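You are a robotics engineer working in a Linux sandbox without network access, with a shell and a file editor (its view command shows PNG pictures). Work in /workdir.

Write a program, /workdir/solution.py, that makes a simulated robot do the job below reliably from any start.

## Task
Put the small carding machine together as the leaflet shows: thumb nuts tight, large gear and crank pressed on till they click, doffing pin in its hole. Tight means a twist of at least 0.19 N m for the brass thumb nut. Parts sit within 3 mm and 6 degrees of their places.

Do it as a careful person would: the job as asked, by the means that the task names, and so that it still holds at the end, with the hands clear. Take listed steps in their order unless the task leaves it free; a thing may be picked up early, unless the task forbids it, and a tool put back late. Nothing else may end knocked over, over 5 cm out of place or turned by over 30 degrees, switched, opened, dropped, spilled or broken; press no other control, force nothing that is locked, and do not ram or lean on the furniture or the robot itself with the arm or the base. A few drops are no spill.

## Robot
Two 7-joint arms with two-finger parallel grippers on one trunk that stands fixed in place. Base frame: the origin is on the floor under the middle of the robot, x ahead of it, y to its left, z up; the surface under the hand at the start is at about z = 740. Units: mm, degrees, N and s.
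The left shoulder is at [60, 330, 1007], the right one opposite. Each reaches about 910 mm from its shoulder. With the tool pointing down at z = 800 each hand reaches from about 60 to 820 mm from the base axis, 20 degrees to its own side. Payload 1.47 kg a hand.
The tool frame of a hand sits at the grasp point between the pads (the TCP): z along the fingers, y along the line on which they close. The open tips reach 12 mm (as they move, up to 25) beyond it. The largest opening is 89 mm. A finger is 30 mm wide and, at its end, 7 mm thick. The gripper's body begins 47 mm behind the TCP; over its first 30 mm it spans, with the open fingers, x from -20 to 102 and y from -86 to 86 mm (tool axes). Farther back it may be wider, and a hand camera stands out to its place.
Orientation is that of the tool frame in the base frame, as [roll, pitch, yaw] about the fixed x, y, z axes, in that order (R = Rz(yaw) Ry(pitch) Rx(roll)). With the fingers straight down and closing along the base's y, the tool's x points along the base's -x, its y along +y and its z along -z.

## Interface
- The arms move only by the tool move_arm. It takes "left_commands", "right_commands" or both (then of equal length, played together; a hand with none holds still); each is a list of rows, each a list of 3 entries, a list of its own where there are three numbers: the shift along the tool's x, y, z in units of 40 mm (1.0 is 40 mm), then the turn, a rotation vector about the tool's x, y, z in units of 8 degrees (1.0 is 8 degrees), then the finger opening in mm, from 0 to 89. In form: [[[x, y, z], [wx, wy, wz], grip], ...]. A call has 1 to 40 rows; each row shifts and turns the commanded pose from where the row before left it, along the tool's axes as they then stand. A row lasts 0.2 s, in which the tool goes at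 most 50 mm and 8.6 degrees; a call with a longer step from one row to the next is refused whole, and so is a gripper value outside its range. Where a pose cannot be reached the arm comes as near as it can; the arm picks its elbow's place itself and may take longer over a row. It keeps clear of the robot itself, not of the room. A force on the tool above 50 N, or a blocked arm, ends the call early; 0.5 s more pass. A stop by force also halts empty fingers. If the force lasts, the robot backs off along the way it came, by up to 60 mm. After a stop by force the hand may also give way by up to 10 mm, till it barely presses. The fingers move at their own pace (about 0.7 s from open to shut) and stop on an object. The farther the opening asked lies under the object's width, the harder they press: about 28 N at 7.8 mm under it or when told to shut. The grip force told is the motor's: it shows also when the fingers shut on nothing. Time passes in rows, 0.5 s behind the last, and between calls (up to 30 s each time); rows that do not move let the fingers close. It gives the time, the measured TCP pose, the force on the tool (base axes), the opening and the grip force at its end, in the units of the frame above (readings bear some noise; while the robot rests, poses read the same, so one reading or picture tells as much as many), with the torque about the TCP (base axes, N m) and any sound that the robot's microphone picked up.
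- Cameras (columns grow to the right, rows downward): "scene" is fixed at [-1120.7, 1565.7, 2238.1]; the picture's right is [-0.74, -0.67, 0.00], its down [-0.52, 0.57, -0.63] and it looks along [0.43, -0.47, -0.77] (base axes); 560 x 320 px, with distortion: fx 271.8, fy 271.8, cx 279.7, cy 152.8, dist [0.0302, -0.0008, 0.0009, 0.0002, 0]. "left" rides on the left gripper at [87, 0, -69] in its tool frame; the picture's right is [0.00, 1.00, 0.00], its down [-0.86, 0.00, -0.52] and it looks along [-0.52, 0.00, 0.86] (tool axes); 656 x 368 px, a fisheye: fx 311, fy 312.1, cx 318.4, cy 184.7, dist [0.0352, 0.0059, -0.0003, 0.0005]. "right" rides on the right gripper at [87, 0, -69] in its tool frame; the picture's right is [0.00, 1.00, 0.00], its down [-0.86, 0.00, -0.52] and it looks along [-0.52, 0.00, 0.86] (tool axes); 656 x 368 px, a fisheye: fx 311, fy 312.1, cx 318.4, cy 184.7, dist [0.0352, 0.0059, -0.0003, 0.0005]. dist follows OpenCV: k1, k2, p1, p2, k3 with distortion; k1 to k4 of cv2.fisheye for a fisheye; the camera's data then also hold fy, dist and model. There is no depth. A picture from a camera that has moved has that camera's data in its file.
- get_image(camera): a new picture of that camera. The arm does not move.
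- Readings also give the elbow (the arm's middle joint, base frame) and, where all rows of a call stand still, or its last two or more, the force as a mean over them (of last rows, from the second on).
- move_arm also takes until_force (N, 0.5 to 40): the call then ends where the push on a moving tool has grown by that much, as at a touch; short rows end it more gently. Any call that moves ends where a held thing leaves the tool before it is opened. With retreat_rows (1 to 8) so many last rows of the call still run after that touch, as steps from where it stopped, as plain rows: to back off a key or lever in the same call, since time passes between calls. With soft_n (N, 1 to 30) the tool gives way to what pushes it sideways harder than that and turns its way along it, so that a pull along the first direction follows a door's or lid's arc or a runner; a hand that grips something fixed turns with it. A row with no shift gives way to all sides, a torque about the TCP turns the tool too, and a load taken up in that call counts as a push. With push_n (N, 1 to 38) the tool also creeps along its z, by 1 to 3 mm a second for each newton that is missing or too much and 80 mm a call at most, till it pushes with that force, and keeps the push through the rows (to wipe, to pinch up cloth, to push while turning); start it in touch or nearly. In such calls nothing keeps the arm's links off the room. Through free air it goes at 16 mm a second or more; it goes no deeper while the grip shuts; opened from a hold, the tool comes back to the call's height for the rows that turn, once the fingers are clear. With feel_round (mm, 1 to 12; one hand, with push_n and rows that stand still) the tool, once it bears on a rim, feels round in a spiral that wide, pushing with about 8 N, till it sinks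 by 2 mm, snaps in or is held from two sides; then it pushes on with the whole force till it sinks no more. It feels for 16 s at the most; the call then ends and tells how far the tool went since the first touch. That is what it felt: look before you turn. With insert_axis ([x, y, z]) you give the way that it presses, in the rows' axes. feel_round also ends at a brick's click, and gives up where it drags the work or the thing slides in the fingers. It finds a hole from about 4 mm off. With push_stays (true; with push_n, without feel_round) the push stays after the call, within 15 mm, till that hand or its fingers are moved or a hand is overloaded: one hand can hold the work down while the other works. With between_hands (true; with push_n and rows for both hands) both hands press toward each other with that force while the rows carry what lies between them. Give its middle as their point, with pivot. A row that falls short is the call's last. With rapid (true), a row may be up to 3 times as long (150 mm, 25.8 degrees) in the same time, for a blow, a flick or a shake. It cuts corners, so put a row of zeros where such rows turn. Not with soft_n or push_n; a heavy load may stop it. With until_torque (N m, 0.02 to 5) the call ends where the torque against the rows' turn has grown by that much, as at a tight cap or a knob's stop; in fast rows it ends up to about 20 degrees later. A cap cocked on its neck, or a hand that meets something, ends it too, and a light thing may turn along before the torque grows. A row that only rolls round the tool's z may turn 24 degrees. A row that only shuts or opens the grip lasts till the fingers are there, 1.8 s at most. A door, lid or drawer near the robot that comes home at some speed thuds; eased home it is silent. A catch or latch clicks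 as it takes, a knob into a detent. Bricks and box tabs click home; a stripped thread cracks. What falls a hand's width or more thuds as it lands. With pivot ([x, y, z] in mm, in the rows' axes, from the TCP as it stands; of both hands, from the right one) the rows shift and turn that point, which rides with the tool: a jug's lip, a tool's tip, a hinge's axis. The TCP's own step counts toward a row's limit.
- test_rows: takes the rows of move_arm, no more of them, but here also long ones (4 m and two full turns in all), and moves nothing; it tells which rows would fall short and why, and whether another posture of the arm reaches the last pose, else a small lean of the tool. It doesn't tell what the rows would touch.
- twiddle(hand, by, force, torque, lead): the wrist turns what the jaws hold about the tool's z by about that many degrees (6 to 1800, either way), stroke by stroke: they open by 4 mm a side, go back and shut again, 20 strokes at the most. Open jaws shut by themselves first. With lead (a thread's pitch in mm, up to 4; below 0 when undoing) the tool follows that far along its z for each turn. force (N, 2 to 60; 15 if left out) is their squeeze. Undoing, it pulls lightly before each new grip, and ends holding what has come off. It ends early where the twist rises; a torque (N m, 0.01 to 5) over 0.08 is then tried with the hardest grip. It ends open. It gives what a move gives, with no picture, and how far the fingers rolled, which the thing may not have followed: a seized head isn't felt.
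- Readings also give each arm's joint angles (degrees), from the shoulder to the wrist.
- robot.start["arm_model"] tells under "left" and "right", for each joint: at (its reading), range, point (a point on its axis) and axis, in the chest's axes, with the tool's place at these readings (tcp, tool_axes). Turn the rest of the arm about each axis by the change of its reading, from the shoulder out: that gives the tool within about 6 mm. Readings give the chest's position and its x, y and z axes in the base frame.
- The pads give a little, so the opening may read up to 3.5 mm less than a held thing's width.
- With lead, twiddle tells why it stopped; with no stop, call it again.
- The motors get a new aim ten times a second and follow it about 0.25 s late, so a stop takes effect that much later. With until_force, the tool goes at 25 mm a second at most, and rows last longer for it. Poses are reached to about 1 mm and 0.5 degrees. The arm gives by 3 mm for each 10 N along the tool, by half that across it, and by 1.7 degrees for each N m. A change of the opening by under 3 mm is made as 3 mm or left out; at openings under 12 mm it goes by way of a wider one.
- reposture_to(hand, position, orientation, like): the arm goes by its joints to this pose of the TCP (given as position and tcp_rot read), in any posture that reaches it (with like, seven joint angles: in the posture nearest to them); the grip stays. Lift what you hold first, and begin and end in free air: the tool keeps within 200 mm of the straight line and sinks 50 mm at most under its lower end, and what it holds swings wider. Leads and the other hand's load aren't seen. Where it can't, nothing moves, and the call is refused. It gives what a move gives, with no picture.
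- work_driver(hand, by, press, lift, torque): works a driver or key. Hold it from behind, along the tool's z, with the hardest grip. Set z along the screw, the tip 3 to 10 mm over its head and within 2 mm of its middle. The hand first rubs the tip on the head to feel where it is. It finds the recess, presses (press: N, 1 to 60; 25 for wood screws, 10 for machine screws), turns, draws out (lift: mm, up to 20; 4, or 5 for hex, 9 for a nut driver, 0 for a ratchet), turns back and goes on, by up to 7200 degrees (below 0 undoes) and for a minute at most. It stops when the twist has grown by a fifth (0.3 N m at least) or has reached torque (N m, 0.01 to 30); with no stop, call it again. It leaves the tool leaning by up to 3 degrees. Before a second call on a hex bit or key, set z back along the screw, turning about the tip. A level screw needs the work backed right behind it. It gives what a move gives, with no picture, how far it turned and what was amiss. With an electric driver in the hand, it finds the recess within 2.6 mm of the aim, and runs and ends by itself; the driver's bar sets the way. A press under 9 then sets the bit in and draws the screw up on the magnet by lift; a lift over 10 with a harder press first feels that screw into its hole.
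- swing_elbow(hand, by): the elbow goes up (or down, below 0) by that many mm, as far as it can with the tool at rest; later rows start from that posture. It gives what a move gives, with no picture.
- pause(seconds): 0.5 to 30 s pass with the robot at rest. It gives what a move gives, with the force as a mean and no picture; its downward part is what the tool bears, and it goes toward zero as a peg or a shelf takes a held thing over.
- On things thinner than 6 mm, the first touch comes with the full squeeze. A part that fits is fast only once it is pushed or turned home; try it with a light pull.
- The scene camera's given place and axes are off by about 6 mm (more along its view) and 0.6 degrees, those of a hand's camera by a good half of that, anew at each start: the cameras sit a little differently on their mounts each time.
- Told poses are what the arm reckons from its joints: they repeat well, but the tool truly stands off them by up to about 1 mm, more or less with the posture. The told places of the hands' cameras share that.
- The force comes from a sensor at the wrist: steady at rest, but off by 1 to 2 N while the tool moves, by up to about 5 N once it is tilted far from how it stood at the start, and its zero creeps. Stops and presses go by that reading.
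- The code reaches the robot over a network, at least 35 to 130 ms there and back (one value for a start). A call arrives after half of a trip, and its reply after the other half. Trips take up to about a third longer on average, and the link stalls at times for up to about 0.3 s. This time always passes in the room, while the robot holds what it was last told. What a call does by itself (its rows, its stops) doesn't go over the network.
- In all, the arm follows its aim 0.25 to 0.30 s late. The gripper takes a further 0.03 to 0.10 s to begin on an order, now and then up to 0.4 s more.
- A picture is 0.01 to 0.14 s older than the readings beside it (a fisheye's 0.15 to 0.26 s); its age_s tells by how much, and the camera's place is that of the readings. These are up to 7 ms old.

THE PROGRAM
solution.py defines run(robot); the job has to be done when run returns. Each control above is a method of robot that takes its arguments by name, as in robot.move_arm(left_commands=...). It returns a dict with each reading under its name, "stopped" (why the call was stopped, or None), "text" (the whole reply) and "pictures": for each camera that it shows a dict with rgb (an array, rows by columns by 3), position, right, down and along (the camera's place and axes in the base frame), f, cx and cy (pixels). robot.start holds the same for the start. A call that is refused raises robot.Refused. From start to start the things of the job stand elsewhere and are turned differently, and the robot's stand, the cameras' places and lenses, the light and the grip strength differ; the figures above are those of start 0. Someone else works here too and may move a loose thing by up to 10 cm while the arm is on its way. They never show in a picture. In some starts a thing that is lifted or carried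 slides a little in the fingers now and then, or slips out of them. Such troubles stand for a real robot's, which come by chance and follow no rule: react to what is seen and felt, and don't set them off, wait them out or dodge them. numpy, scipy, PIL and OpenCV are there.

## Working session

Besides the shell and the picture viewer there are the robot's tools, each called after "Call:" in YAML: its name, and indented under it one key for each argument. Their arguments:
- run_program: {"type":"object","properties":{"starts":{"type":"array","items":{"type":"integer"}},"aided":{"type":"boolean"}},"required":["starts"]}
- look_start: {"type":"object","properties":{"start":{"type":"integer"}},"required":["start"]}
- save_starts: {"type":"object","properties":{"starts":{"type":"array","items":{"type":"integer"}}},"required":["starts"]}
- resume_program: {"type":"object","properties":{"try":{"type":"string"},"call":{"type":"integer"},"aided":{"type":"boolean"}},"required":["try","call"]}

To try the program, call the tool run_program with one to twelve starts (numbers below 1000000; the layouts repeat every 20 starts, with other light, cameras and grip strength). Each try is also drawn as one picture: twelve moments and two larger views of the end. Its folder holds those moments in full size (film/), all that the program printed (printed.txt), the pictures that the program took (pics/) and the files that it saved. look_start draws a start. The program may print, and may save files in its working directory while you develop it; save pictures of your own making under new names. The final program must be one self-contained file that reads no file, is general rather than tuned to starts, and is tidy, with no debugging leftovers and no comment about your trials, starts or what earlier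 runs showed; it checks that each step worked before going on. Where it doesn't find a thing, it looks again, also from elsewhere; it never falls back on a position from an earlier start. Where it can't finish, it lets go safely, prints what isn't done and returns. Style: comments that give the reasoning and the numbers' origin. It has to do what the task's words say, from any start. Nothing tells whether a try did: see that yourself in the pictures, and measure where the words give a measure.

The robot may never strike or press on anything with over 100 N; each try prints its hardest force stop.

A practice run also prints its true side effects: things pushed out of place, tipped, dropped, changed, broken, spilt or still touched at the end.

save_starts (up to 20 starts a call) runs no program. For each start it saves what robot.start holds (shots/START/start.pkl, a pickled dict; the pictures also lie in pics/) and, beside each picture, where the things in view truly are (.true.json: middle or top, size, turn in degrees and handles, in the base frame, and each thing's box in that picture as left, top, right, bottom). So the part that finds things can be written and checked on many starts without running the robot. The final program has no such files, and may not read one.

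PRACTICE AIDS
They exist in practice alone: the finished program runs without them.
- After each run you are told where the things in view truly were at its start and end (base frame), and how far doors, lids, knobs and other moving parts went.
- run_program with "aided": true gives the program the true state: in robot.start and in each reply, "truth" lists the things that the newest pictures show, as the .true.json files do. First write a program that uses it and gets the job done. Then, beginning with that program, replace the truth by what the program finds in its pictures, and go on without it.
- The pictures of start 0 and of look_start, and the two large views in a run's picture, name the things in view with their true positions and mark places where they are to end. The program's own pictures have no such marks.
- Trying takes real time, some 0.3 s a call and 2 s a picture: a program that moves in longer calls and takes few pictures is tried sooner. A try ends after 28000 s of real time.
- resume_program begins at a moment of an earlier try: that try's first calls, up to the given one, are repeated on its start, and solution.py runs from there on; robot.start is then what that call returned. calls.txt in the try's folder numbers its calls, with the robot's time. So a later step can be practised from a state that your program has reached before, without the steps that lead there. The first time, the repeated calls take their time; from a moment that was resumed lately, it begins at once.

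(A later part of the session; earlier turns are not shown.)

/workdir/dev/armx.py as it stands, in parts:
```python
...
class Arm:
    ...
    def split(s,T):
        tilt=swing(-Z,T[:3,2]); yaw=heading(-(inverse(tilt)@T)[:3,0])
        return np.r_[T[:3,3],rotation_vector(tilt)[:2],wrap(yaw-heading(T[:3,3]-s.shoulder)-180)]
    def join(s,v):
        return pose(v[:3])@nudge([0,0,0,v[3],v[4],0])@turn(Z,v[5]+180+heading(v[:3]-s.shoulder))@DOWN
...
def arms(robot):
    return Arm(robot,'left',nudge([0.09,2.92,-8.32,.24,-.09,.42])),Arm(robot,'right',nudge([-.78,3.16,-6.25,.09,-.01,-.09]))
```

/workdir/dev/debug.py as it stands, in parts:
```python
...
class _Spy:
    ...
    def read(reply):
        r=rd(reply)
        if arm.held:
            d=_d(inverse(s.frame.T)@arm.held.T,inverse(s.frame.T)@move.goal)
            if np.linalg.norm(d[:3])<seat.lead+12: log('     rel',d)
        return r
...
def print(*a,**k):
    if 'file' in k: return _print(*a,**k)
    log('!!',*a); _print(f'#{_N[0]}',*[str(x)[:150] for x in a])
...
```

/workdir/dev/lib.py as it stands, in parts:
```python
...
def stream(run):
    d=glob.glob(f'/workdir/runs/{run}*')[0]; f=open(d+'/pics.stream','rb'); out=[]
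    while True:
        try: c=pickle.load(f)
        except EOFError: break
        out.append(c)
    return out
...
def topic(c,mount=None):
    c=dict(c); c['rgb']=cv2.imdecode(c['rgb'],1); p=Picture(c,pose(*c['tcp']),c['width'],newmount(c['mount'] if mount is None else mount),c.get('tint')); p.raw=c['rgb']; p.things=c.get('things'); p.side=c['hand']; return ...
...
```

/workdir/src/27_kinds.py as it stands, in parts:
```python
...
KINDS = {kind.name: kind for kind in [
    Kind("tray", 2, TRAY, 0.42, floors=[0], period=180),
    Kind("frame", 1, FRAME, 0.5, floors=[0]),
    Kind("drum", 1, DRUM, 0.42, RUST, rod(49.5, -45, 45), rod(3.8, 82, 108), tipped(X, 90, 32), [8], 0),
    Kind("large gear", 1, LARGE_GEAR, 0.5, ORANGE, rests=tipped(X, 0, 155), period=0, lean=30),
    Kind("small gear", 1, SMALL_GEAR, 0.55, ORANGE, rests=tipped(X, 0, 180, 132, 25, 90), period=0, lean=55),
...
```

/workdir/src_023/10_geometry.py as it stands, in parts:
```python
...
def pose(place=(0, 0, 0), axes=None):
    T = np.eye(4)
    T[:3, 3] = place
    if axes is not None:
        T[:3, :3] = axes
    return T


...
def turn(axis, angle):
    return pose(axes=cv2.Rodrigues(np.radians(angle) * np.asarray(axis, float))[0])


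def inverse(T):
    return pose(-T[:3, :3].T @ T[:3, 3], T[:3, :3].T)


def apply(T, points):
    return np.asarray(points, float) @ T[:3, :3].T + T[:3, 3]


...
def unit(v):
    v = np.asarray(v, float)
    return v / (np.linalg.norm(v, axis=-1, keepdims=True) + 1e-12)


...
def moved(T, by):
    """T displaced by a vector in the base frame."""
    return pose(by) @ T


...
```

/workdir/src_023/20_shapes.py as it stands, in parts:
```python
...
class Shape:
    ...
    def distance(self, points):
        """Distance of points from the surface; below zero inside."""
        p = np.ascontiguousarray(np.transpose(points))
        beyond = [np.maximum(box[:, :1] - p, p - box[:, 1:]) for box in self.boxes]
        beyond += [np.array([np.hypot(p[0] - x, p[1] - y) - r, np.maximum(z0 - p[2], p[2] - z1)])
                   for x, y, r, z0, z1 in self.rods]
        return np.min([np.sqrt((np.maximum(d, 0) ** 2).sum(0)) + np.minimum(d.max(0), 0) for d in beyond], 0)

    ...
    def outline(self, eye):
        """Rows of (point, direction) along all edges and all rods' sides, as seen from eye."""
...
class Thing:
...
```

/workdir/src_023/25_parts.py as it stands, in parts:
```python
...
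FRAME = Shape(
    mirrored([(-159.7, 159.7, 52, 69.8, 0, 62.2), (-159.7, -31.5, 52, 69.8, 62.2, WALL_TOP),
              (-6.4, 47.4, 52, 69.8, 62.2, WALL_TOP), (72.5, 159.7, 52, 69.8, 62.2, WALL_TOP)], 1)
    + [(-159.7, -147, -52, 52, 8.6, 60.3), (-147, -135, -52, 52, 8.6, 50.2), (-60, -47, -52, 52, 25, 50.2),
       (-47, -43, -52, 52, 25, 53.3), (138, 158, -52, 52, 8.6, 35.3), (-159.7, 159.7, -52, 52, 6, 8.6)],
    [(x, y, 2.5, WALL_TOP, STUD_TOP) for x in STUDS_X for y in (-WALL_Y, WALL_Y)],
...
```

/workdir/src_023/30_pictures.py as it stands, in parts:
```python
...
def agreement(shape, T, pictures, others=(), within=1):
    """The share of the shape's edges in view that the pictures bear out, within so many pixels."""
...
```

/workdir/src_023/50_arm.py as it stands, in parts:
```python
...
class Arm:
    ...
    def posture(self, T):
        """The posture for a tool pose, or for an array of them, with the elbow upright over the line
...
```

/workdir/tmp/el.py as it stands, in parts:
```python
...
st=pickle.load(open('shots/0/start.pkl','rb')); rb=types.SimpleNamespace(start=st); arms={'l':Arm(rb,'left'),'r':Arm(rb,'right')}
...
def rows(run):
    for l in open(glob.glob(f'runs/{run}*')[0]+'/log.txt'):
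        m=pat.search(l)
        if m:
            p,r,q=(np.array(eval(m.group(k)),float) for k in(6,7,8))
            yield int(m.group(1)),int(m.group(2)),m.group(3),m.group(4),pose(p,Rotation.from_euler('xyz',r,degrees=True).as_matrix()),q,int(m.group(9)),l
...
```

```bash
cd /workdir && cat src/10_geometry.py src/20_shapes.py src/25_parts.py
```

```text
import collections
import contextlib
import copy
import functools
import itertools
import re

import cv2
import numpy as np
from scipy import ndimage
from scipy.spatial.transform import Rotation

# ----------------------------------------------------------------------------
# Poses are 4 x 4 matrices in mm; angles are in degrees.
# ----------------------------------------------------------------------------

X, Y, Z = np.eye(3)
TABLE = 740.0


def pose(place=(0, 0, 0), axes=None):
    T = np.eye(4)
    T[:3, 3] = place
    if axes is not None:
        T[:3, :3] = axes
    return T


def shift(x=0.0, y=0.0, z=0.0):
    return pose((x, y, z))


def turn(axis, angle):
    return pose(axes=cv2.Rodrigues(np.radians(angle) * np.asarray(axis, float))[0])


def inverse(T):
    return pose(-T[:3, :3].T @ T[:3, 3], T[:3, :3].T)


def apply(T, points):
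    return np.asarray(points, float) @ T[:3, :3].T + T[:3, 3]


def apply_each(poses, points):
    return points @ poses[:, :3, :3].transpose(0, 2, 1) + poses[:, None, :3, 3]


def unit(v):
    v = np.asarray(v, float)
    return v / (np.linalg.norm(v, axis=-1, keepdims=True) + 1e-12)


def dot(a, b):
    return (a * b).sum(-1)


def moved(T, by):
    """T displaced by a vector in the base frame."""
    return pose(by) @ T


def nudge(x):
    """The pose of a shift x[:3] and a rotation vector x[3:]."""
    return pose(x[:3], cv2.Rodrigues(np.radians(np.asarray(x[3:6], float)))[0])


def rotation_vector(T):
    return Rotation.from_matrix(T[:3, :3]).as_rotvec(degrees=True)


def gap(A, B):
    """Distance and angle between two poses."""
    return np.linalg.norm(A[:3, 3] - B[:3, 3]), np.linalg.norm(rotation_vector(inverse(A) @ B))


def angle_between(a, b):
    return np.degrees(np.arccos(np.clip(dot(unit(a), unit(b)), -1, 1)))


def angle_about(axis, a, b):
    """The turn about axis that takes a to b."""
    return np.degrees(np.arctan2(dot(np.cross(a, b), axis), dot(a, b) - dot(a, axis) * dot(b, axis)))


def between(A, B, share):
    return pose(A[:3, 3] + (B - A)[:3, 3] * share, (A @ turn(rotation_vector(inverse(A) @ B), share))[:3, :3])


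def heading(v):
    return np.degrees(np.arctan2(v[..., 1], v[..., 0]))


def wrap(angle):
    return (angle + 180) % 360 - 180


def swing(a, b):
    """The smallest turn that takes direction a to direction b."""
    axis = np.cross(a, b)
    if np.linalg.norm(axis) < 1e-9:
        axis = np.cross(a, X if abs(unit(a)[0]) < 0.9 else Y)
    return turn(unit(axis), angle_between(a, b))


def standing(x, y, z, yaw=0.0):
    return shift(x, y, z) @ turn(Z, yaw)


DOWN = turn(Y, 180)


def down(x, y, z, yaw=0.0):
    """A tool pose with the fingers down, closing along y turned by yaw; the camera looks along yaw."""
    return standing(x, y, z, yaw) @ DOWN


# ----------------------------------------------------------------------------
# Shapes: unions of boxes and of rods along z. They give the edges that are
# matched in pictures, tell what hides what, and keep the hands off things.
# ----------------------------------------------------------------------------

class Shape:
    def __init__(self, boxes=(), rods=(), holes=(), lines=(), step=2.5):
        """boxes: (x0, x1, y0, y1, z0, z1); rods: (x, y, radius, z0, z1); holes: (x, y, radius, z) of
        their mouths; lines: bare edges, as boxes with one length; step: between the points on edges."""
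        self.boxes = np.sort(np.array(boxes, float).reshape(-1, 3, 2), axis=2)
        self.rods = np.array(rods, float).reshape(-1, 5)
        self.holes = np.array(holes, float).reshape(-1, 4)
        self.lines = np.sort(np.array(lines, float).reshape(-1, 3, 2), axis=2)
        self.step = step
        around = [[(x - r, x + r), (y - r, y + r), (z0, z1)] for x, y, r, z0, z1 in self.rods]
        self.bounds = np.concatenate([self.boxes, self.lines, np.array(around).reshape(-1, 3, 2)])
        self.low, self.high = self.bounds[..., 0].min(0), self.bounds[..., 1].max(0)
        self.middle = (self.low + self.high) / 2
        self.radius = np.linalg.norm(self.high - self.low) / 2
        self.corners = np.array([c for bound in self.bounds for c in itertools.product(*bound)])

    def _along(self, a, b):
        n = max(2, int(np.linalg.norm(np.subtract(b, a)) / self.step + 0.37))
        return np.asarray(a, float) + (np.arange(n)[:, None] + 0.5) / n * np.subtract(b, a)

    def _ring(self, x, y, r, z):
        n = max(12, int(2 * np.pi * r / self.step))
        t = np.arange(n) * 2 * np.pi / n
        out = np.stack([np.cos(t), np.sin(t), 0 * t], 1)
        return out * r + (x, y, z), out

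    def edges(self):
        found = []

        def add_if_creased(points, u, v):
            # At a crease, one or three of the four quadrants round the edge are solid.
            solid = sum(self.distance(points + 0.2 * (i * u + j * v)) < 0 for i in (-1, 1) for j in (-1, 1))
            found.append(np.hstack([points, np.cross(u, v) + 0 * points])[solid % 2 == 1])

        for box in self.boxes:
            for k in range(3):
                u, v = (k + 1) % 3, (k + 2) % 3
                for at_u, at_v in itertools.product(box[u], box[v]):
                    ends = np.zeros((2, 3))
                    ends[:, k], ends[:, u], ends[:, v] = box[k], at_u, at_v
                    add_if_creased(self._along(*ends), np.eye(3)[u], np.eye(3)[v])
        for x, y, r, z0, z1 in self.rods:
            for z in (z0, z1):
                add_if_creased(*self._ring(x, y, r, z), Z)
        for hole in self.holes:
            points, out = self._ring(*hole)
            found.append(np.hstack([points, np.cross(Z, out)]))
        for a, b in self.lines.transpose(0, 2, 1):
            points = self._along(a, b)
            found.append(np.hstack([points, unit(b - a) + 0 * points]))
        return np.concatenate(found)

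    def skin(self):
        """Points all over the surface, some 4 mm apart."""
        def spread(a, b):
            return np.linspace(a, b, int((b - a) / 4 + 0.37) + 2)
        points = [np.stack(np.meshgrid(*[spread(*side) for side in box]), -1).reshape(-1, 3) for box in self.boxes]
        for x, y, r, z0, z1 in self.rods:
            for z in spread(z0, z1):
                for radius in (spread(0, r) if z in (z0, z1) else [r]):
                    t = np.linspace(0, 2 * np.pi, int(radius * np.pi / 2) + 7)[1:]
                    points.append(np.stack([x + radius * np.cos(t), y + radius * np.sin(t), z + 0 * t], 1))
        points = np.concatenate(points)
        return points[self.distance(points) > -0.1]

    def distance(self, points):
        """Distance of points from the surface; below zero inside."""
        p = np.ascontiguousarray(np.transpose(points))
        beyond = [np.maximum(box[:, :1] - p, p - box[:, 1:]) for box in self.boxes]
        beyond += [np.array([np.hypot(p[0] - x, p[1] - y) - r, np.maximum(z0 - p[2], p[2] - z1)])
                   for x, y, r, z0, z1 in self.rods]
        return np.min([np.sqrt((np.maximum(d, 0) ** 2).sum(0)) + np.minimum(d.max(0), 0) for d in beyond], 0)

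    def hides(self, points, eye, grow=-0.15):
        """Which points lie behind this shape (grown by so much), as seen from eye."""
        hidden = np.zeros(len(points), bool)
        p = np.ascontiguousarray(points.T)
        d = eye[:, None] - p
        d[np.abs(d) < 1e-9] = 1e-9
        for box in self.boxes:
            a, b = (box[:, :1] - grow - p) / d, (box[:, 1:] + grow - p) / d
            hidden |= np.maximum(np.minimum(a, b).max(0), 0) < np.minimum(np.maximum(a, b).min(0), 1)
        flat = d[0] ** 2 + d[1] ** 2
        for x, y, r, z0, z1 in self.rods:
            u, v = p[0] - x, p[1] - y
            mid = -(u * d[0] + v * d[1]) / flat
            half = np.sqrt(np.maximum(mid ** 2 - (u ** 2 + v ** 2 - (r + grow) ** 2) / flat, 0))
            a, b = (z0 - grow - p[2]) / d[2], (z1 + grow - p[2]) / d[2]
            hidden |= (np.maximum(np.maximum(np.minimum(a, b), mid - half), 0)
                       < np.minimum(np.minimum(np.maximum(a, b), mid + half), 1))
        return hidden

    def outline(self, eye):
        """Rows of (point, direction) along all edges and all rods' sides, as seen from eye."""
        found = [self.edges]
        for x, y, r, z0, z1 in self.rods:
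            far = np.hypot(eye[0] - x, eye[1] - y)
            if far > 1.5 * r:
                toward = np.array([eye[0] - x, eye[1] - y, 0]) / far
                for side in (-1, 1):
                    out = toward * r / far + side * np.cross(Z, toward) * np.sqrt(1 - (r / far) ** 2)
                    points = self._along((x, y, z0), (x, y, z1)) + r * out
                    found.append(np.hstack([points, Z + 0 * points]))
        return np.concatenate(found)


def mirrored(boxes, axis):
    """The boxes and their mirror images along one axis."""
    sign = np.ones(6)
    sign[2 * axis:2 * axis + 2] = -1
    return [*boxes, *(np.array(box) * sign for box in boxes)]


def finger_tip(width):
    """How far the tips reach beyond the TCP. They swing on links 55 mm long, which gives the
    12 mm at the full opening and the 25 mm at most that the robot's data name."""
    return np.sqrt(55 ** 2 - (width / 2 - 9) ** 2) - 30


@functools.lru_cache(maxsize=None)
def hand_shape(width, whole=True):
    """The hand in the tool frame at a given opening, measured with the other hand's camera.
    Unless whole, only what its own camera can see: fingers, links (as steps) and palm."""
    tip, inner = finger_tip(width), width / 2
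    finger = [(-15, 15, inner, inner + 7, tip - 44, tip), (-10, 10, inner, inner + 14, tip - 44, tip - 8),
              (-16, 16, inner, inner + 16, -50, tip - 42)]
    joint, knuckle = np.array([inner + 16, tip - 42]), np.array([55 + 0.36 * width, -35 - 0.38 * width])
    for k in (1, 2, 3):
        out, back = joint + (knuckle - joint) * (k / 3, (k - 0.8) / 3)
        finger.append((-12, 12, inner, out, -80, back))
    body = [(-22, 22, -52, 52, -80, -47)]
    if whole:
        body += [(-37, 37, -52, 52, -160, -70), (72, 112, -18, 18, -105, -66), (37, 90, -8, 8, -135, -90),
                 (-60, -30, -20, 20, -130, -78), (-50, 50, -50, 50, -290, -160)]
    return Shape(mirrored(finger, 1) + body)


# The wide open fingers' outline as their own camera sees it, in the tool frame. Its points are set
# close, so that it outweighs the far things in a calibration.
FINGERS = Shape(lines=mirrored([(15.3, 15.3, 52.2, 52.2, -4, 8), (15.3, 15.3, 47.4, 51.2, 9.9, 9.9),
                                (-12, 12, 44.9, 44.9, 10.5, 10.5), (-14.9, -14.9, 44.9, 44.9, -14, 7)], 1), step=0.15)


class Thing:
    def __init__(self, shape, T, kind=None, worth=0.0):
        self.shape, self.T, self.kind = shape, T, kind
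        self.worth = worth  # how well the pictures bore it out
        self.seat = None  # its pose in the frame, once it is built in
        self.fast = False  # whether it is tightened or clicked home, as far as it needs that

    @property
    def middle(self):
        return apply(self.T, self.shape.middle)

    @property
    def top(self):
        return apply(self.T, self.shape.skin)[:, 2].max()


def clearance(shape, T, things, enough=10.0):
    """The least distance between a shape at T and the things, up to enough."""
    least, back = enough, inverse(T)
    for thing in things:
        if shape.distance(apply(back, [thing.middle]))[0] < thing.shape.radius + least:
            points = apply(back @ thing.T, thing.shape.skin).T.copy()
            for bounds in np.stack([shape.low, shape.high], 1)[None], shape.bounds:
                low, high = bounds[..., :1] - max(least, 0), bounds[..., 1:] + max(least, 0)
                points = points[:, ((points > low) & (points < high)).all(1).any(0)]
            if points.size:
                least = min(least, shape.distance(points.T).min())
    return least


# ----------------------------------------------------------------------------
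# The kit, measured from pictures. The frame's x runs from the pan's end to the
# drum's, the gears go on its -y side, and its z starts at the table. Round
# parts have their axis along z; the others have their origin under their middle.
# ----------------------------------------------------------------------------

WALL_Y, WALL_TOP, ROLLER_X, DRUM_X, SHAFT_Z = 61.0, 84.3, -19.0, 60.0, 78.0
STUDS_X, STUD_TOP, PIN_X, RAIL_TOP = (-99.0, 140.0), 105.3, -143.0, 96.3

FRAME = Shape(
    mirrored([(-159.7, 159.7, 52, 69.8, 0, 62.2), (-159.7, -31.5, 52, 69.8, 62.2, WALL_TOP),
              (-6.4, 47.4, 52, 69.8, 62.2, WALL_TOP), (72.5, 159.7, 52, 69.8, 62.2, WALL_TOP)], 1)
    + [(-159.7, -147, -52, 52, 8.6, 60.3), (-147, -135, -52, 52, 8.6, 50.2), (-60, -47, -52, 52, 25, 50.2),
       (-47, -43, -52, 52, 25, 53.3), (138, 158, -52, 52, 8.6, 35.3), (-159.7, 159.7, -52, 52, 6, 8.6)],
    [(x, y, 2.5, WALL_TOP, STUD_TOP) for x in STUDS_X for y in (-WALL_Y, WALL_Y)],
    [(PIN_X, WALL_Y, 2.8, WALL_TOP)], step=6)
TRAY = Shape([(-170, 170, -130, 130, 0, 6)] + mirrored([(166, 170, -130, 130, 6, 12.5)], 0)
             + mirrored([(-170, 170, 126, 130, 6, 12.5)], 1), step=10)
RACK = Shape([(-12, 12, -51, 51, 0, 24.4)], step=4)
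BLOCK = Shape([(-11.8, 11.8, -12.4, 12.4, 0, 9.3)] + mirrored(mirrored(
    [(6, 11.8, 0, 12.4, 9.3, 22), (11.8, 15.8, 9.5, 12.4, 0, 22)], 1), 0), step=2)
PAN = Shape([(-49, 49, -50.8, 50.8, 0, 2.8), (-49, -46.2, -50.8, 50.8, 2.8, 42)]
            + mirrored([(-46.2, 30, 49, 50.8, 2.8, 14.2)], 1), step=4)
ROLLER = Shape(rods=[(0, 0, 18, -45, 45), (0, 0, 4.4, -79, 75), (0, 0, 3.8, 75, 93)], step=3)
DRUM = Shape(rods=[(0, 0, 49.5, -45, 45), (0, 0, 4.4, -79, 75), (0, 0, 3.8, 75, 108)], step=4)
RAIL = Shape([(-131, 131, -8.8, 8.8, 0, 12)], holes=[
    (s * x, 0, r, z) for s in (-1, 1) for x, r in ((119.5, 3.5), (39.5, 4.2)) for z in (0, 12)], step=4)
NUT = Shape(rods=[(0, 0, 13, 7.2, 17.2), (0, 0, 12, 17.2, 18.2), (0, 0, 7.2, 0, 7.2)],
            holes=[(0, 0, 3.6, 0), (0, 0, 3.6, 18.2)], step=2)
SMALL_GEAR = Shape(rods=[(0, 0, 19.4, 0, 8), (0, 0, 10.6, 8, 17.8)], holes=[(0, 0, 4, 0), (0, 0, 4, 17.8)], step=2)
LARGE_GEAR = Shape(rods=[(0, 0, 60.4, 0, 8), (0, 0, 12.7, 8, 27.7)], holes=[(0, 0, 4, 0), (0, 0, 4, 27.7)], step=3)
CRANK = Shape([(0, 60, -7.1, 7.1, 0, 6)], [(0, 0, 11.8, 0, 15.8), (52, 0, 8, 10, 55)],
              [(0, 0, 4, 0), (0, 0, 4, 15.8)], step=2)
POST = Shape(rods=[(0, 0, 6.9, 10.5, 60), (0, 0, 3.4, 0, 70)], step=2)
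BRUSH = Shape([(-11, 11, -74, 74, 13, 26), (-7, 7, -45, 45, 0, 13)],
              holes=[(0, y, 4.5, z) for y in (-WALL_Y, WALL_Y) for z in (13, 26)], step=3)
PIN = Shape(rods=[(0, 0, 2.5, 0, 58), (0, 0, 6.7, 58, 80), (0, 0, 8.3, 80, 118)], step=2.5)
```

```bash
cd /workdir && ls runs/024_start107 | head -50; cat runs/024_start107/printed.txt | head -60; tail -3 runs/024_start107/calls.txt; cat dev/lib.py | head -80
```

```text
calls.txt
film
film.png
log.txt
pics
pics.stream
printed.txt
solution.py
state_101.pkl
state_122.pkl
state_145.pkl
state_171.pkl
state_194.pkl
state_223.pkl
state_245.pkl
state_274.pkl
state_294.pkl
state_344.pkl
state_394.pkl
state_416.pkl
state_439.pkl
state_474.pkl
state_50.pkl
state_513.pkl
state_551.pkl
state_578.pkl
state_598.pkl
state_618.pkl
state_639.pkl
state_77.pkl
#304 Trying again, as the fingers did not close on the nut.
#355 Trying again, as the left arm did not get through: stopped in row 8 (left hand): the held thing left the tool; the commanded pose is now the measured 
#639 done 21
638 1837.5 s move_arm
639 1837.6 s get_image
640 1840.8 s move_arm
import glob,pickle,sys,os
os.chdir('/workdir')
_src=''.join(open(f).read() for f in sorted(glob.glob('/workdir/src/*.py')))
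exec(compile(_src,'all','exec'))
def overlay(pic,items,crop=None,zoom=3,others=(),size=None):
    im=np.clip(pic.rgb,0,255).astype(np.uint8)[:,:,::-1]; pts=[]
    for sh,T in items: pts.append(pic.outline(sh,T,others)[2])
    allp=np.concatenate(pts)
    if crop is None:
        c=pic.project(apply(items[0][1],items[0][0].middle)) if not len(allp) else (allp.min(0)+allp.max(0))/2
        h=30 if not len(allp) else (allp.max(0)-allp.min(0)).max()/2+8
        crop=(c[0]-h,c[1]-h,2*h,2*h)
    if size: zoom=size/crop[2]
    M=np.array([[zoom,0,-crop[0]*zoom],[0,zoom,-crop[1]*zoom]],float)
    im=cv2.warpAffine(im,M,(int(round(crop[2]*zoom)),int(round(crop[3]*zoom))),flags=cv2.INTER_CUBIC)
    for k,p in enumerate(pts):
        for u,v in (p-crop[:2])*zoom: cv2.circle(im,(int(u*16),int(v*16)),12,[(255,255,0),(255,0,255),(0,255,0)][k%3],-1,cv2.LINE_AA,4)
    return im
def sheet(ims,name,cols=4):
    h=max(i.shape[0] for i in ims); w=max(i.shape[1] for i in ims); rows=-(-len(ims)//cols)
    out=np.zeros((rows*h,cols*w,3),np.uint8)
    for k,i in enumerate(ims): out[k//cols*h:k//cols*h+i.shape[0],k%cols*w:k%cols*w+i.shape[1]]=i
    cv2.imwrite(name,out)
def survey(path,mounts=None):
    return [Picture(c,pose(*c['tcp']),c['width'],np.eye(4) if mounts is None else mounts[c['hand']]) for c in pickle.load(open(path,'rb'))]
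def dimfit(make,dims,Ts,pics,sig,mount=None,reaches=(8,6,4,3,3,2,2,1.5,1.5),others=(),dsig=3):
    """joint fit of named dims, poses of several instances (in own frame, prior sig) and maybe the mount"""
    names=list(dims); d0=np.array([dims[n] for n in names],float); nd=len(names); x=np.zeros(nd+6*len(Ts)+6)
    prior=np.concatenate([np.full(nd,float(dsig)),np.tile(sig,len(Ts)),[20,20,20,3,3,3] if mount is not None else np.full(6,1e-6)]).astype(float)
    M0=[inverse(p.told)@p.camera for p in pics] if mount is None else [mount]*len(pics)
    mk=lambda v: make(**dict(zip(names,v)))
    for reach in reaches:
        sh=mk(d0+x[:nd]); shs=[mk(d0+x[:nd]+1e-4*np.eye(nd)[k]) for k in range(nd)]; H=np.diag(1/prior**2); g=-x/prior**2; res=[]
        for p,m in zip(pics,M0):
            p.remount(m@nudge(x[-6:]))
            for i,T0 in enumerate(Ts):
                o=nd+6*i; T=T0@nudge(x[o:o+6]); rows,P,uv,n=p.outline(sh,T,others)
                if not len(P): continue
                off,st=p.find_edges(uv,n,reach); J=np.zeros((len(P),len(x))); e=apply(inverse(T),p.eye)
                f=lambda q:((q-uv)*n).sum(1)/1e-4
                for k in range(nd):
                    E=shs[k].outline(e)
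                    if len(E)==len(sh.outline(e)): J[:,k]=f(p.project(apply(T,E[rows,:3])))
                for k in range(6):
                    dx=1e-4*np.eye(6)[k]
                    J[:,o+k]=f(p.project(apply(T0@nudge(x[o:o+6]+dx),P))); J[:,k-6]=f(p.project(apply(T,P),p.told@m@nudge(x[-6:]+dx)))
                w=np.minimum(st/15,1)**2/(1+(off/(reach/3))**2)/0.5**2
                H+=J.T@(J*w[:,None]); g+=J.T@(w*off); res.append(off[st>10])
        x+=np.linalg.solve(H,g)
    for p,m in zip(pics,M0): p.remount(m@nudge(x[-6:]))
    sd=np.sqrt(np.diag(np.linalg.inv(H)))
    print(' '.join(f'{n}={v:.1f}'+('?' if s>0.3 else '') for n,v,s in zip(names,d0+x[:nd],sd)),'| med',np.round(np.median(abs(np.concatenate(res))),2))
    Ts=[T@nudge(x[nd+6*i:nd+6*i+6]) for i,T in enumerate(Ts)]
    for T in Ts: print('   ',np.round(T[:3,3],1),np.round(heading(T[:3,0]),1),np.round(angle_between(T[:3,2],Z),1))
    if mount is not None: mount=mount@nudge(x[-6:]); print('mount',np.round(mount[:3,3],2),np.round(rotation_vector(mount),2))
    return dict(zip(names,d0+x[:nd])),Ts,mount
def ortho(p,T,x0,x1,y0,y1,res,grid=10):
    xx,yy=np.meshgrid(np.arange(x0,x1,res),np.arange(y1,y0,-res))
    im=np.clip(p.sample(p.project(apply(T,np.stack([xx,yy,xx*0],-1)))),0,255).astype(np.uint8)[:,:,::-1].copy()
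    for x in range(int(np.ceil(x0/grid))*grid,x1,grid):
        u=int(round((x-x0)/res)); cv2.line(im,(u,0),(u,8),(255,255,0),1)
        if x%(2*grid)==0: cv2.putText(im,str(x),(u-8,20),0,0.35,(255,255,0),1)
    for y in range(int(np.ceil(y0/grid))*grid,y1,grid):
        v=int(round((y1-y)/res)); cv2.line(im,(0,v),(8,v),(255,255,0),1)
        if y%(2*grid)==0: cv2.putText(im,str(y),(10,v+4),0,0.35,(255,255,0),1)
    return im
def stream(run):
    d=glob.glob(f'/workdir/runs/{run}*')[0]; f=open(d+'/pics.stream','rb'); out=[]
    while True:
        try: c=pickle.load(f)
        except EOFError: break
        out.append(c)
    return out
NOM=pose((87,0,-69),Rotation.from_euler('xyz',(-31.13,0,90),degrees=True).as_matrix())
def newmount(m): return NOM@m if m[0,3]<50 else m
def topic(c,mount=None):
    c=dict(c); c['rgb']=cv2.imdecode(c['rgb'],1); p=Picture(c,pose(*c['tcp']),c['width'],newmount(c['mount'] if mount is None else mount),c.get('tint')); p.raw=c['rgb']; p.things=c.get('things'); p.side=c['hand']; return p
np.set_printoptions(suppress=True,precision=2,linewidth=200)
SETS=['017_start%d'%n for n in (20,21,22,23,24)]+['019_start45']+['017_start26','017_start27','019_start48','017_start29']+['018_start%d'%n for n in range(30,40)]
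def dataset(i):
```

```bash
cd /workdir && ls runs/024_start107/film runs/024_start107/pics | head -30; python3 -c "
import cv2; print(cv2.imread('runs/024_start107/film.png').shape)"; grep -n "^confirm" runs/024_start107/log.txt | cut -c1-120
```

```text
runs/024_start107/film:
00_0s.png
01_41s.png
02_94s.png
03_150s.png
04_240s.png
05_334s.png
06_518s.png
07_798s.png
08_1045s.png
09_1248s.png
10_1603s.png
11_1841s.png

runs/024_start107/pics:
000_left.json
000_left.png
000_right.json
000_right.png
000_scene.json
000_scene.png
005_left.json
005_left.png
008_left.json
008_left.png
010_left.json
010_left.png
013_left.json
013_left.png
015_left.json
(1000, 1280, 3)
142:confirm block [-0.2,-0.2,-0.5,-0.1,0.1,-0.1] w 0.55
143:confirm block [0.1,-0.3,-1.0,-0.5,-0.2,-0.4] w 0.54
173:confirm block [-0.1,0.2,-0.0,-0.2,0.1,-0.2] w 0.5
174:confirm block [-0.8,0.4,-0.0,0.1,0.7,-0.3] w 0.49
206:confirm block [-0.1,-0.2,0.1,0.4,-0.1,0.3] w 0.6
207:confirm block [-0.1,-0.0,0.3,1.3,-0.1,0.4] w 0.61
242:confirm block [-0.3,0.5,-0.4,0.1,0.1,-0.0] w 0.53
243:confirm block [-0.7,0.8,-0.8,0.6,0.4,0.1] w 0.55
275:confirm pan [0.8,-0.1,0.7,0.1,-1.0,0.1] w 0.58
276:confirm pan [1.3,-0.3,1.4,-0.2,-1.8,0.2] w 0.61
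315:confirm drum [-0.3,0.3,-0.4,-0.4,0.0,-0.2] w 0.37
316:confirm drum [-0.6,1.6,0.7,0.5,0.0,-0.3] w 0.44
348:confirm roller [0.1,0.2,-0.5,-0.5,-0.0,0.0] w 0.35
349:confirm roller [-0.1,-0.5,-2.2,-2.1,0.0,-0.0] w 0.4
387:confirm rail [0.4,-0.6,-0.0,0.2,0.0,-0.0] w 0.72
388:confirm rail [0.5,-0.6,0.2,0.7,0.0,-0.0] w 0.72
416:confirm rail [0.3,-0.5,0.6,0.1,-0.4,0.0] w 0.61
417:confirm rail [0.6,-0.7,1.2,0.1,-0.3,0.1] w 0.64
481:confirm nut [-0.1,-0.2,-0.2,0.2,-0.1,-0.0] w 0.56
482:confirm nut [-0.0,0.2,-0.4,1.4,-0.4,-0.0] w 0.57
546:confirm nut [-0.1,-0.1,0.1,-0.0,-0.1,-0.0] w 0.59
547:confirm nut [-0.1,-0.2,0.1,-0.0,-0.3,-0.0] w 0.59
577:confirm nut [-0.0,0.1,-0.1,-0.0,0.0,-0.0] w 0.53
578:confirm nut [-0.4,0.0,-0.4,-0.7,1.1,-0.0] w 0.52
609:confirm nut [-0.2,0.2,0.2,0.0,-0.2,0.0] w 0.62
610:confirm nut [0.1,0.2,0.3,0.0,-1.1,-0.0] w 0.63
656:confirm small gear [0.1,0.5,-0.5,-0.5,0.0,-0.0] w 0.56
657:confirm small gear [0.2,0.5,-0.5,-1.0,0.0,0.2] w 0.56
707:confirm large gear [-0.4,0.7,0.4,-0.1,0.0,-0.2] w 0.52
708:confirm large gear [-0.7,0.7,0.4,-0.1,0.0,-0.3] w 0.54
757:confirm crank [-0.5,0.8,0.1,-0.1,-0.4,-0.2] w 0.54
758:confirm crank [-0.5,0.9,0.4,-0.1,-0.5,-1.0] w 0.56
794:confirm post [-0.1,0.2,-0.1,0.3,0.2,0.0] w 0.56
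795:confirm post [-0.6,0.8,-0.8,1.1,0.9,0.0] w 0.6
823:confirm post [1.0,-0.5,0.5,-0.3,-0.3,-0.0] w 0.62
824:confirm post [1.1,-0.6,1.3,-0.4,-0.1,0.0] w 0.62
852:confirm brush [0.1,-0.1,0.1,0.4,0.3,-0.2] w 0.58
853:confirm brush [-0.0,-0.1,0.2,0.7,0.7,-0.3] w 0.58
883:confirm pin [-0.1,0.4,-0.6,0.3,0.2,-0.0] w 0.43
884:confirm pin [-0.6,1.0,-1.3,0.6,0.4,0.0] w 0.46
```

View /workdir/runs/024_start107/film.png

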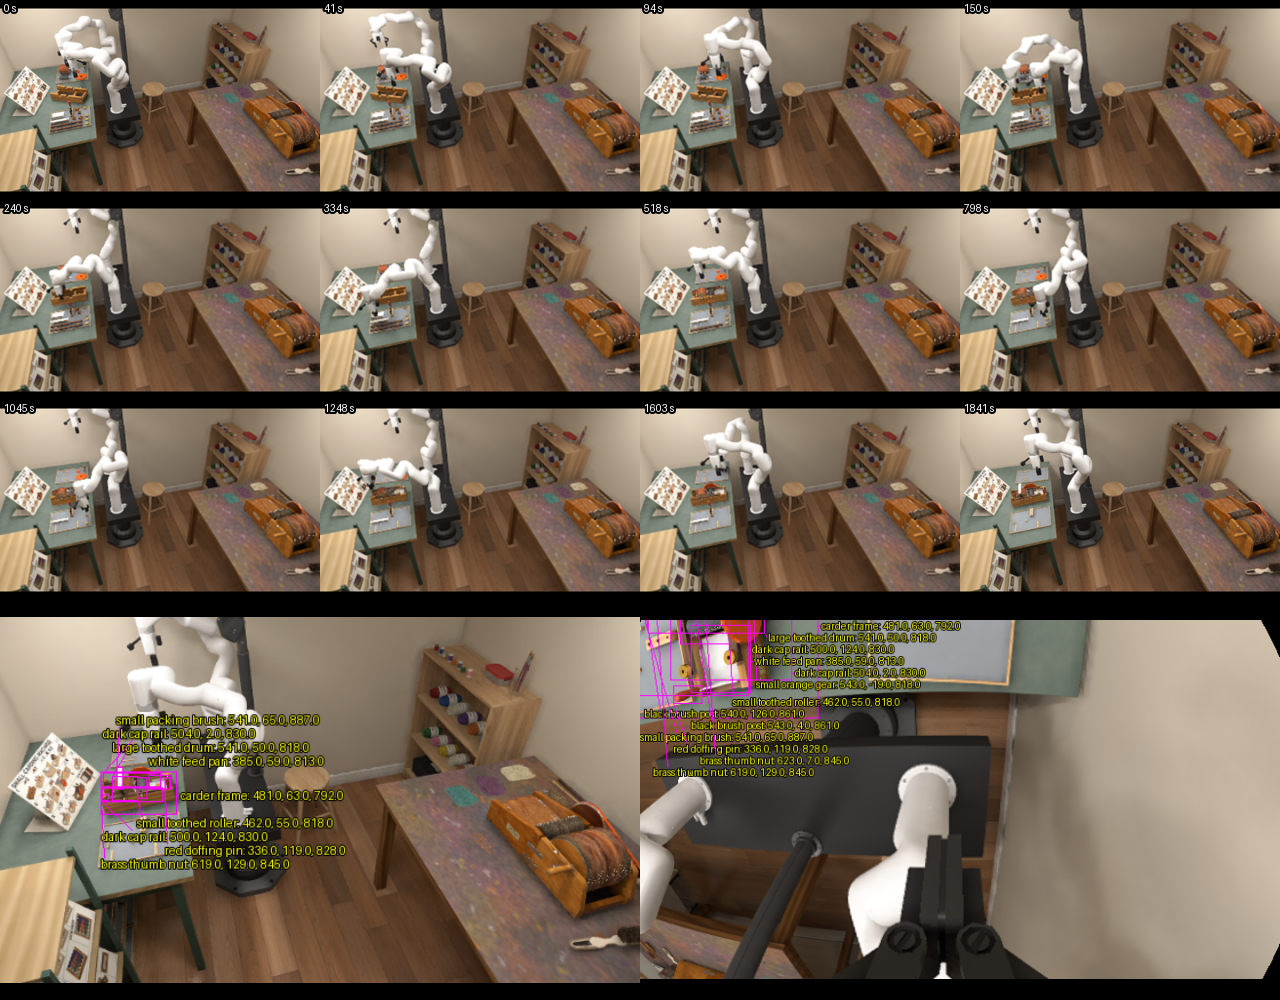

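```bash
cd /workdir && python3 tmp/el.py 024_start107 | cut -c1-130 | head -50; python3 tmp/el.py 024_start101 024_start105 | cut -c1-130; python3 tmp/el.py 024_start102 024_start104 | grep -E " (sw|re) " | cut -c1-130 | head -30
```

```text
024_start107 14
#2 re [400, -301, 1130] t0 q3 0>0 q7 0>5 ely 0>-336 model -336 dt7
#24 mo [360, -330, 1130] t0 q3 -10>-32 q7 146>26 ely -371>-480 model -330 dt4
#25 mo [300, -380, 1250] t0 q3 -32>-27 q7 26>20 ely -480>-469 model -307 dt5
#43 sw [434, -404, 948] t0 q3 -36>-17 q7 89>83 ely -384>-350 model -324 dt1
#49 mo [395, -344, 950] t0 q3 -19>-30 q7 -79>-129 ely -364>-406 model -326 dt3
#197 sw [481, 52, 950] t0 q3 51>8 q7 100>87 ely -285>-238 model -231 dt1
#200 sw [483, 50, 950] t0 q3 31>31 q7 -77>-77 ely -262>-262 model -231 dt1
#220 sw [542, 38, 966] t0 q3 32>18 q7 -25>-29 ely -257>-241 model -220 dt1
#444 sw [481, 51, 950] t0 q3 42>28 q7 -74>-78 ely -275>-258 model -232 dt1
#458 mo [546, -117, 820] t85 q3 4>21 q7 -45>-88 ely -336>-405 model -346 dt14
#464 mo [553, -102, 824] t85 q3 24>22 q7 -87>-86 ely -383>-399 model -338 dt2
#514 mo [327, -422, 887] t0 q3 -8>-38 q7 34>-12 ely -274>-413 model -294 dt4
#515 sw [327, -422, 887] t0 q3 -38>-7 q7 -12>-31 ely -413>-312 model -294 dt2
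#552 mo [299, -380, 1251] t0 q3 -17>-22 q7 31>12 ely -237>-431 model -308 dt22
024_start101 2
#2 re [400, -300, 1130] t0 q3 0>1 q7 0>5 ely 0>-334 model -337 dt7
#25 mo [369, -317, 1127] t1 q3 -11>-20 q7 146>74 ely -374>-411 model -336 dt5
024_start105 2
#2 re [400, -300, 1130] t0 q3 0>0 q7 0>5 ely 0>-336 model -337 dt7
#24 mo [370, -317, 1130] t0 q3 -10>-19 q7 146>80 ely -371>-409 model -335 dt3
#2 re [400, -300, 1130] t0 q3 0>0 q7 0>5 ely 0>-337 model -337 dt8
#44 sw [512, -365, 951] t0 q3 -33>-33 q7 87>87 ely -340>-339 model -333 dt0
#225 sw [513, 85, 950] t0 q3 35>26 q7 96>93 ely -240>-231 model -202 dt1
#228 sw [513, 85, 950] t0 q3 53>19 q7 -67>-79 ely -264>-223 model -202 dt2
#442 sw [512, 82, 951] t0 q3 45>18 q7 -70>-79 ely -256>-225 model -205 dt1
#2 re [400, -300, 1130] t0 q3 0>-1 q7 0>5 ely 0>-338 model -337 dt7
#42 sw [537, -534, 950] t0 q3 -44>-44 q7 59>59 ely -334>-334 model -371 dt0
#184 sw [517, -63, 949] t0 q3 39>39 q7 93>92 ely -307>-307 model -273 dt1
#187 sw [517, -63, 950] t0 q3 68>50 q7 -67>-74 ely -357>-322 model -273 dt1
#190 sw [468, 74, 844] t0 q3 38>29 q7 -19>-23 ely -255>-241 model -202 dt2
#263 sw [514, -64, 949] t0 q3 32>32 q7 91>91 ely -300>-300 model -275 dt1
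#266 sw [514, -65, 949] t0 q3 55>42 q7 -73>-77 ely -329>-310 model -275 dt1
#468 sw [515, -67, 951] t0 q3 30>30 q7 -80>-80 ely -300>-299 model -276 dt1
#471 sw [348, 84, 840] t0 q3 34>34 q7 -25>-25 ely -249>-249 model -222 dt1
```

```bash
cd /workdir && cp -r src src_024 && cat > tmp/dev.py <<'E'
exec(open('tmp/el.py').read().split("if __name__")[0])
M=st['arm_model']['right']
print({k:(v if not isinstance(v,list) else len(v)) for k,v in M.items()} if isinstance(M,dict) else M)
E
python3 tmp/dev.py; grep -h "^        r" runs/024_start10[0234679]/log.txt | awk '{print $(NF-2), $NF}' | tr '\n' ' ' | cut -c1-2500
```

```text
{'at': 7, 'range': 7, 'point': 7, 'axis': 7, 'slides': 7, 'tcp': 3, 'tool_axes': 3}
[-4,31,25,96,-15,56,43] -321 [11,43,29,79,-21,64,43] -261 [11,44,28,81,-22,61,44] -259 [8,29,18,98,-10,55,64] -287 [17,42,22,78,-16,63,46] -242 [17,44,21,79,-16,61,46] -241 [14,6,40,131,-6,45,40] -280 [14,15,19,118,-6,48,-140] -282 [17,31,22,96,-13,56,-141] -256 [17,33,22,96,-14,53,-140] -252 [-6,29,19,98,-11,55,10] -334 [3,30,20,97,-12,55,32] -303 [3,32,19,97,-13,53,32] -301 [5,25,24,105,-13,53,63] -293 [10,40,29,83,-21,62,43] -268 [10,42,28,85,-21,59,43] -266 [-5,39,19,82,-14,61,40] -334 [3,41,25,80,-18,63,36] -296 [3,43,24,81,-19,60,36] -295 
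```

```bash
cd /workdir && cat > tmp/dev.py <<'E'
exec(open('tmp/el.py').read().split("if __name__")[0])
M=st['arm_model']['right']
def fk(q):
    T=np.eye(4)
    for a,p,ax,x in zip(M['at'],M['point'],M['axis'],q): T=T@pose(p)@turn(unit(ax),x-a)@pose(-np.array(p))
    return apply(T,M['tcp']),T
out=[]
for run in ['024_start107','024_start102','024_start104']:
    for n,t,s,name,T,q,ey,l in rows(run):
        if s!='r': continue
        P=arms[s].posture(T); dev=P.elbow[1]-ey
        if dev>25:
            a=fk(q)[0]; b=fk(P.joints)[0]; m=fk((q+P.joints)/2)[0]
            out.append((round(dev),round(q[2]),round(ey),np.round(m-(a+b)/2).tolist(),round(np.linalg.norm(a-b))))
out=sorted(set(map(str,out)),key=lambda s:-eval(s)[0]); print(len(out)); print('\n'.join(out[:10]+out[10::8]))
E
python3 tmp/dev.py
```

```text
113
(164, -26, -472, [-19.0, 4.0, 11.0], 1)
(162, -26, -470, [-18.0, 5.0, 12.0], 5)
(162, -27, -469, [-19.0, 4.0, 12.0], 5)
(151, -32, -480, [-12.0, -1.0, 15.0], 3)
(150, -32, -480, [-12.0, -0.0, 15.0], 4)
(148, -32, -478, [-12.0, -0.0, 14.0], 5)
(139, -24, -447, [-13.0, 3.0, 8.0], 5)
(123, -22, -431, [-10.0, 3.0, 7.0], 5)
(119, -38, -413, [-0.0, -1.0, 10.0], 3)
(83, 68, -357, [-11.0, -0.0, -38.0], 5)
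(80, -30, -406, [-1.0, -1.0, 7.0], 4)
(67, 24, -386, [-4.0, 0.0, -8.0], 6)
(62, 24, -463, [-4.0, 1.0, -7.0], 3)
(55, 51, -285, [-7.0, -1.0, -22.0], 5)
(43, 42, -275, [-3.0, -1.0, -13.0], 5)
(39, 35, -240, [-3.0, -1.0, -12.0], 6)
(35, 19, -334, [-1.0, 0.0, -3.0], 6)
(34, 39, -307, [-1.0, -0.0, -7.0], 3)
(32, -10, -372, [-1.0, -0.0, 1.0], 2)
(31, 12, -420, [-1.0, 0.0, -2.0], 6)
(29, 23, -187, [-3.0, -1.0, -6.0], 6)
(27, 28, -258, [-1.0, -0.0, -5.0], 7)
(26, 15, -292, [-1.0, -0.0, -2.0], 6)
```

```bash
cd /workdir && cat > tmp/cf.py <<'E'
exec(open('dev/lib.py').read())
rng=np.random.default_rng(0); out=[]
for run in ['024_start%d'%n for n in (100,102,103,104,106,107,109)]+['021_start80','021_start83','021_start94']:
    for k,c in enumerate(stream(run)):
        th=[Thing(KINDS[n].shape,T) for n,T,s in c['things']]
        if not th: continue
        near=c['held'] is None and 20<c['width']<45 and not any(s for n,T,s in c['things']) and th[0].shape.distance(apply(inverse(th[0].T),[c['tcp'][0]]))[0]<70 and len(th)>5
        if c['held'] is None and not near: continue
        p=topic(c)
        if c['held'] is not None: p.blinds.append(th[c['held']])
        F=th[0].T; n=len(p.outline(FRAME,F,th[1:])[0])
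        row=[]
        for w in (1,2.5):
            row.append(agreement(FRAME,F,[p],th[1:],w))
            for d in (8,30):
                a=rng.uniform(0,6.28); row.append(agreement(FRAME,moved(F,(d*np.cos(a),d*np.sin(a),0)),[p],th[1:],w))
        out.append((run,k,c['things'][c['held']][0] if c['held'] is not None else 'frame',n,row))
A=np.array([r[-1] for r in out]); print(len(A)); print(np.percentile(A,[0,2,5,25,50,75,95,100],axis=0))
for r in sorted(out,key=lambda r:r[-1][3])[:14]: print(r[:4],np.round(r[4],2))
E
python3 tmp/cf.py
```

```text
152
[[0.08 0.06 0.02 0.39 0.11 0.1 ]
 [0.24 0.1  0.08 0.49 0.2  0.15]
 [0.32 0.12 0.09 0.61 0.24 0.18]
 [0.45 0.17 0.13 0.73 0.3  0.24]
 [0.55 0.21 0.17 0.79 0.37 0.29]
 [0.64 0.27 0.2  0.84 0.46 0.34]
 [0.7  0.35 0.26 0.87 0.6  0.41]
 [0.79 0.52 0.36 0.89 0.74 0.55]]
('024_start106', 23, 'frame', 290) [0.26 0.29 0.12 0.39 0.32 0.21]
('024_start102', 78, 'roller', 123) [0.23 0.21 0.21 0.41 0.38 0.32]
('024_start100', 33, 'block', 345) [0.24 0.15 0.16 0.47 0.36 0.22]
('024_start103', 144, 'large gear', 25) [0.08 0.24 0.08 0.49 0.71 0.22]
('024_start103', 158, 'crank', 112) [0.32 0.1  0.13 0.5  0.29 0.33]
('024_start102', 146, 'crank', 112) [0.27 0.14 0.09 0.56 0.3  0.21]
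('024_start106', 20, 'frame', 292) [0.23 0.15 0.13 0.6  0.27 0.26]
('024_start103', 128, 'nut', 138) [0.33 0.18 0.25 0.61 0.48 0.34]
('024_start102', 98, 'rail', 38) [0.32 0.34 0.27 0.62 0.49 0.34]
('021_start80', 120, 'nut', 131) [0.32 0.16 0.14 0.62 0.4  0.25]
('024_start104', 137, 'nut', 242) [0.33 0.18 0.16 0.62 0.31 0.29]
('024_start103', 106, 'nut', 222) [0.34 0.23 0.19 0.62 0.43 0.46]
('024_start104', 27, 'block', 379) [0.32 0.17 0.16 0.63 0.32 0.24]
('021_start94', 138, 'large gear', 19) [0.41 0.17 0.08 0.64 0.11 0.16]
```

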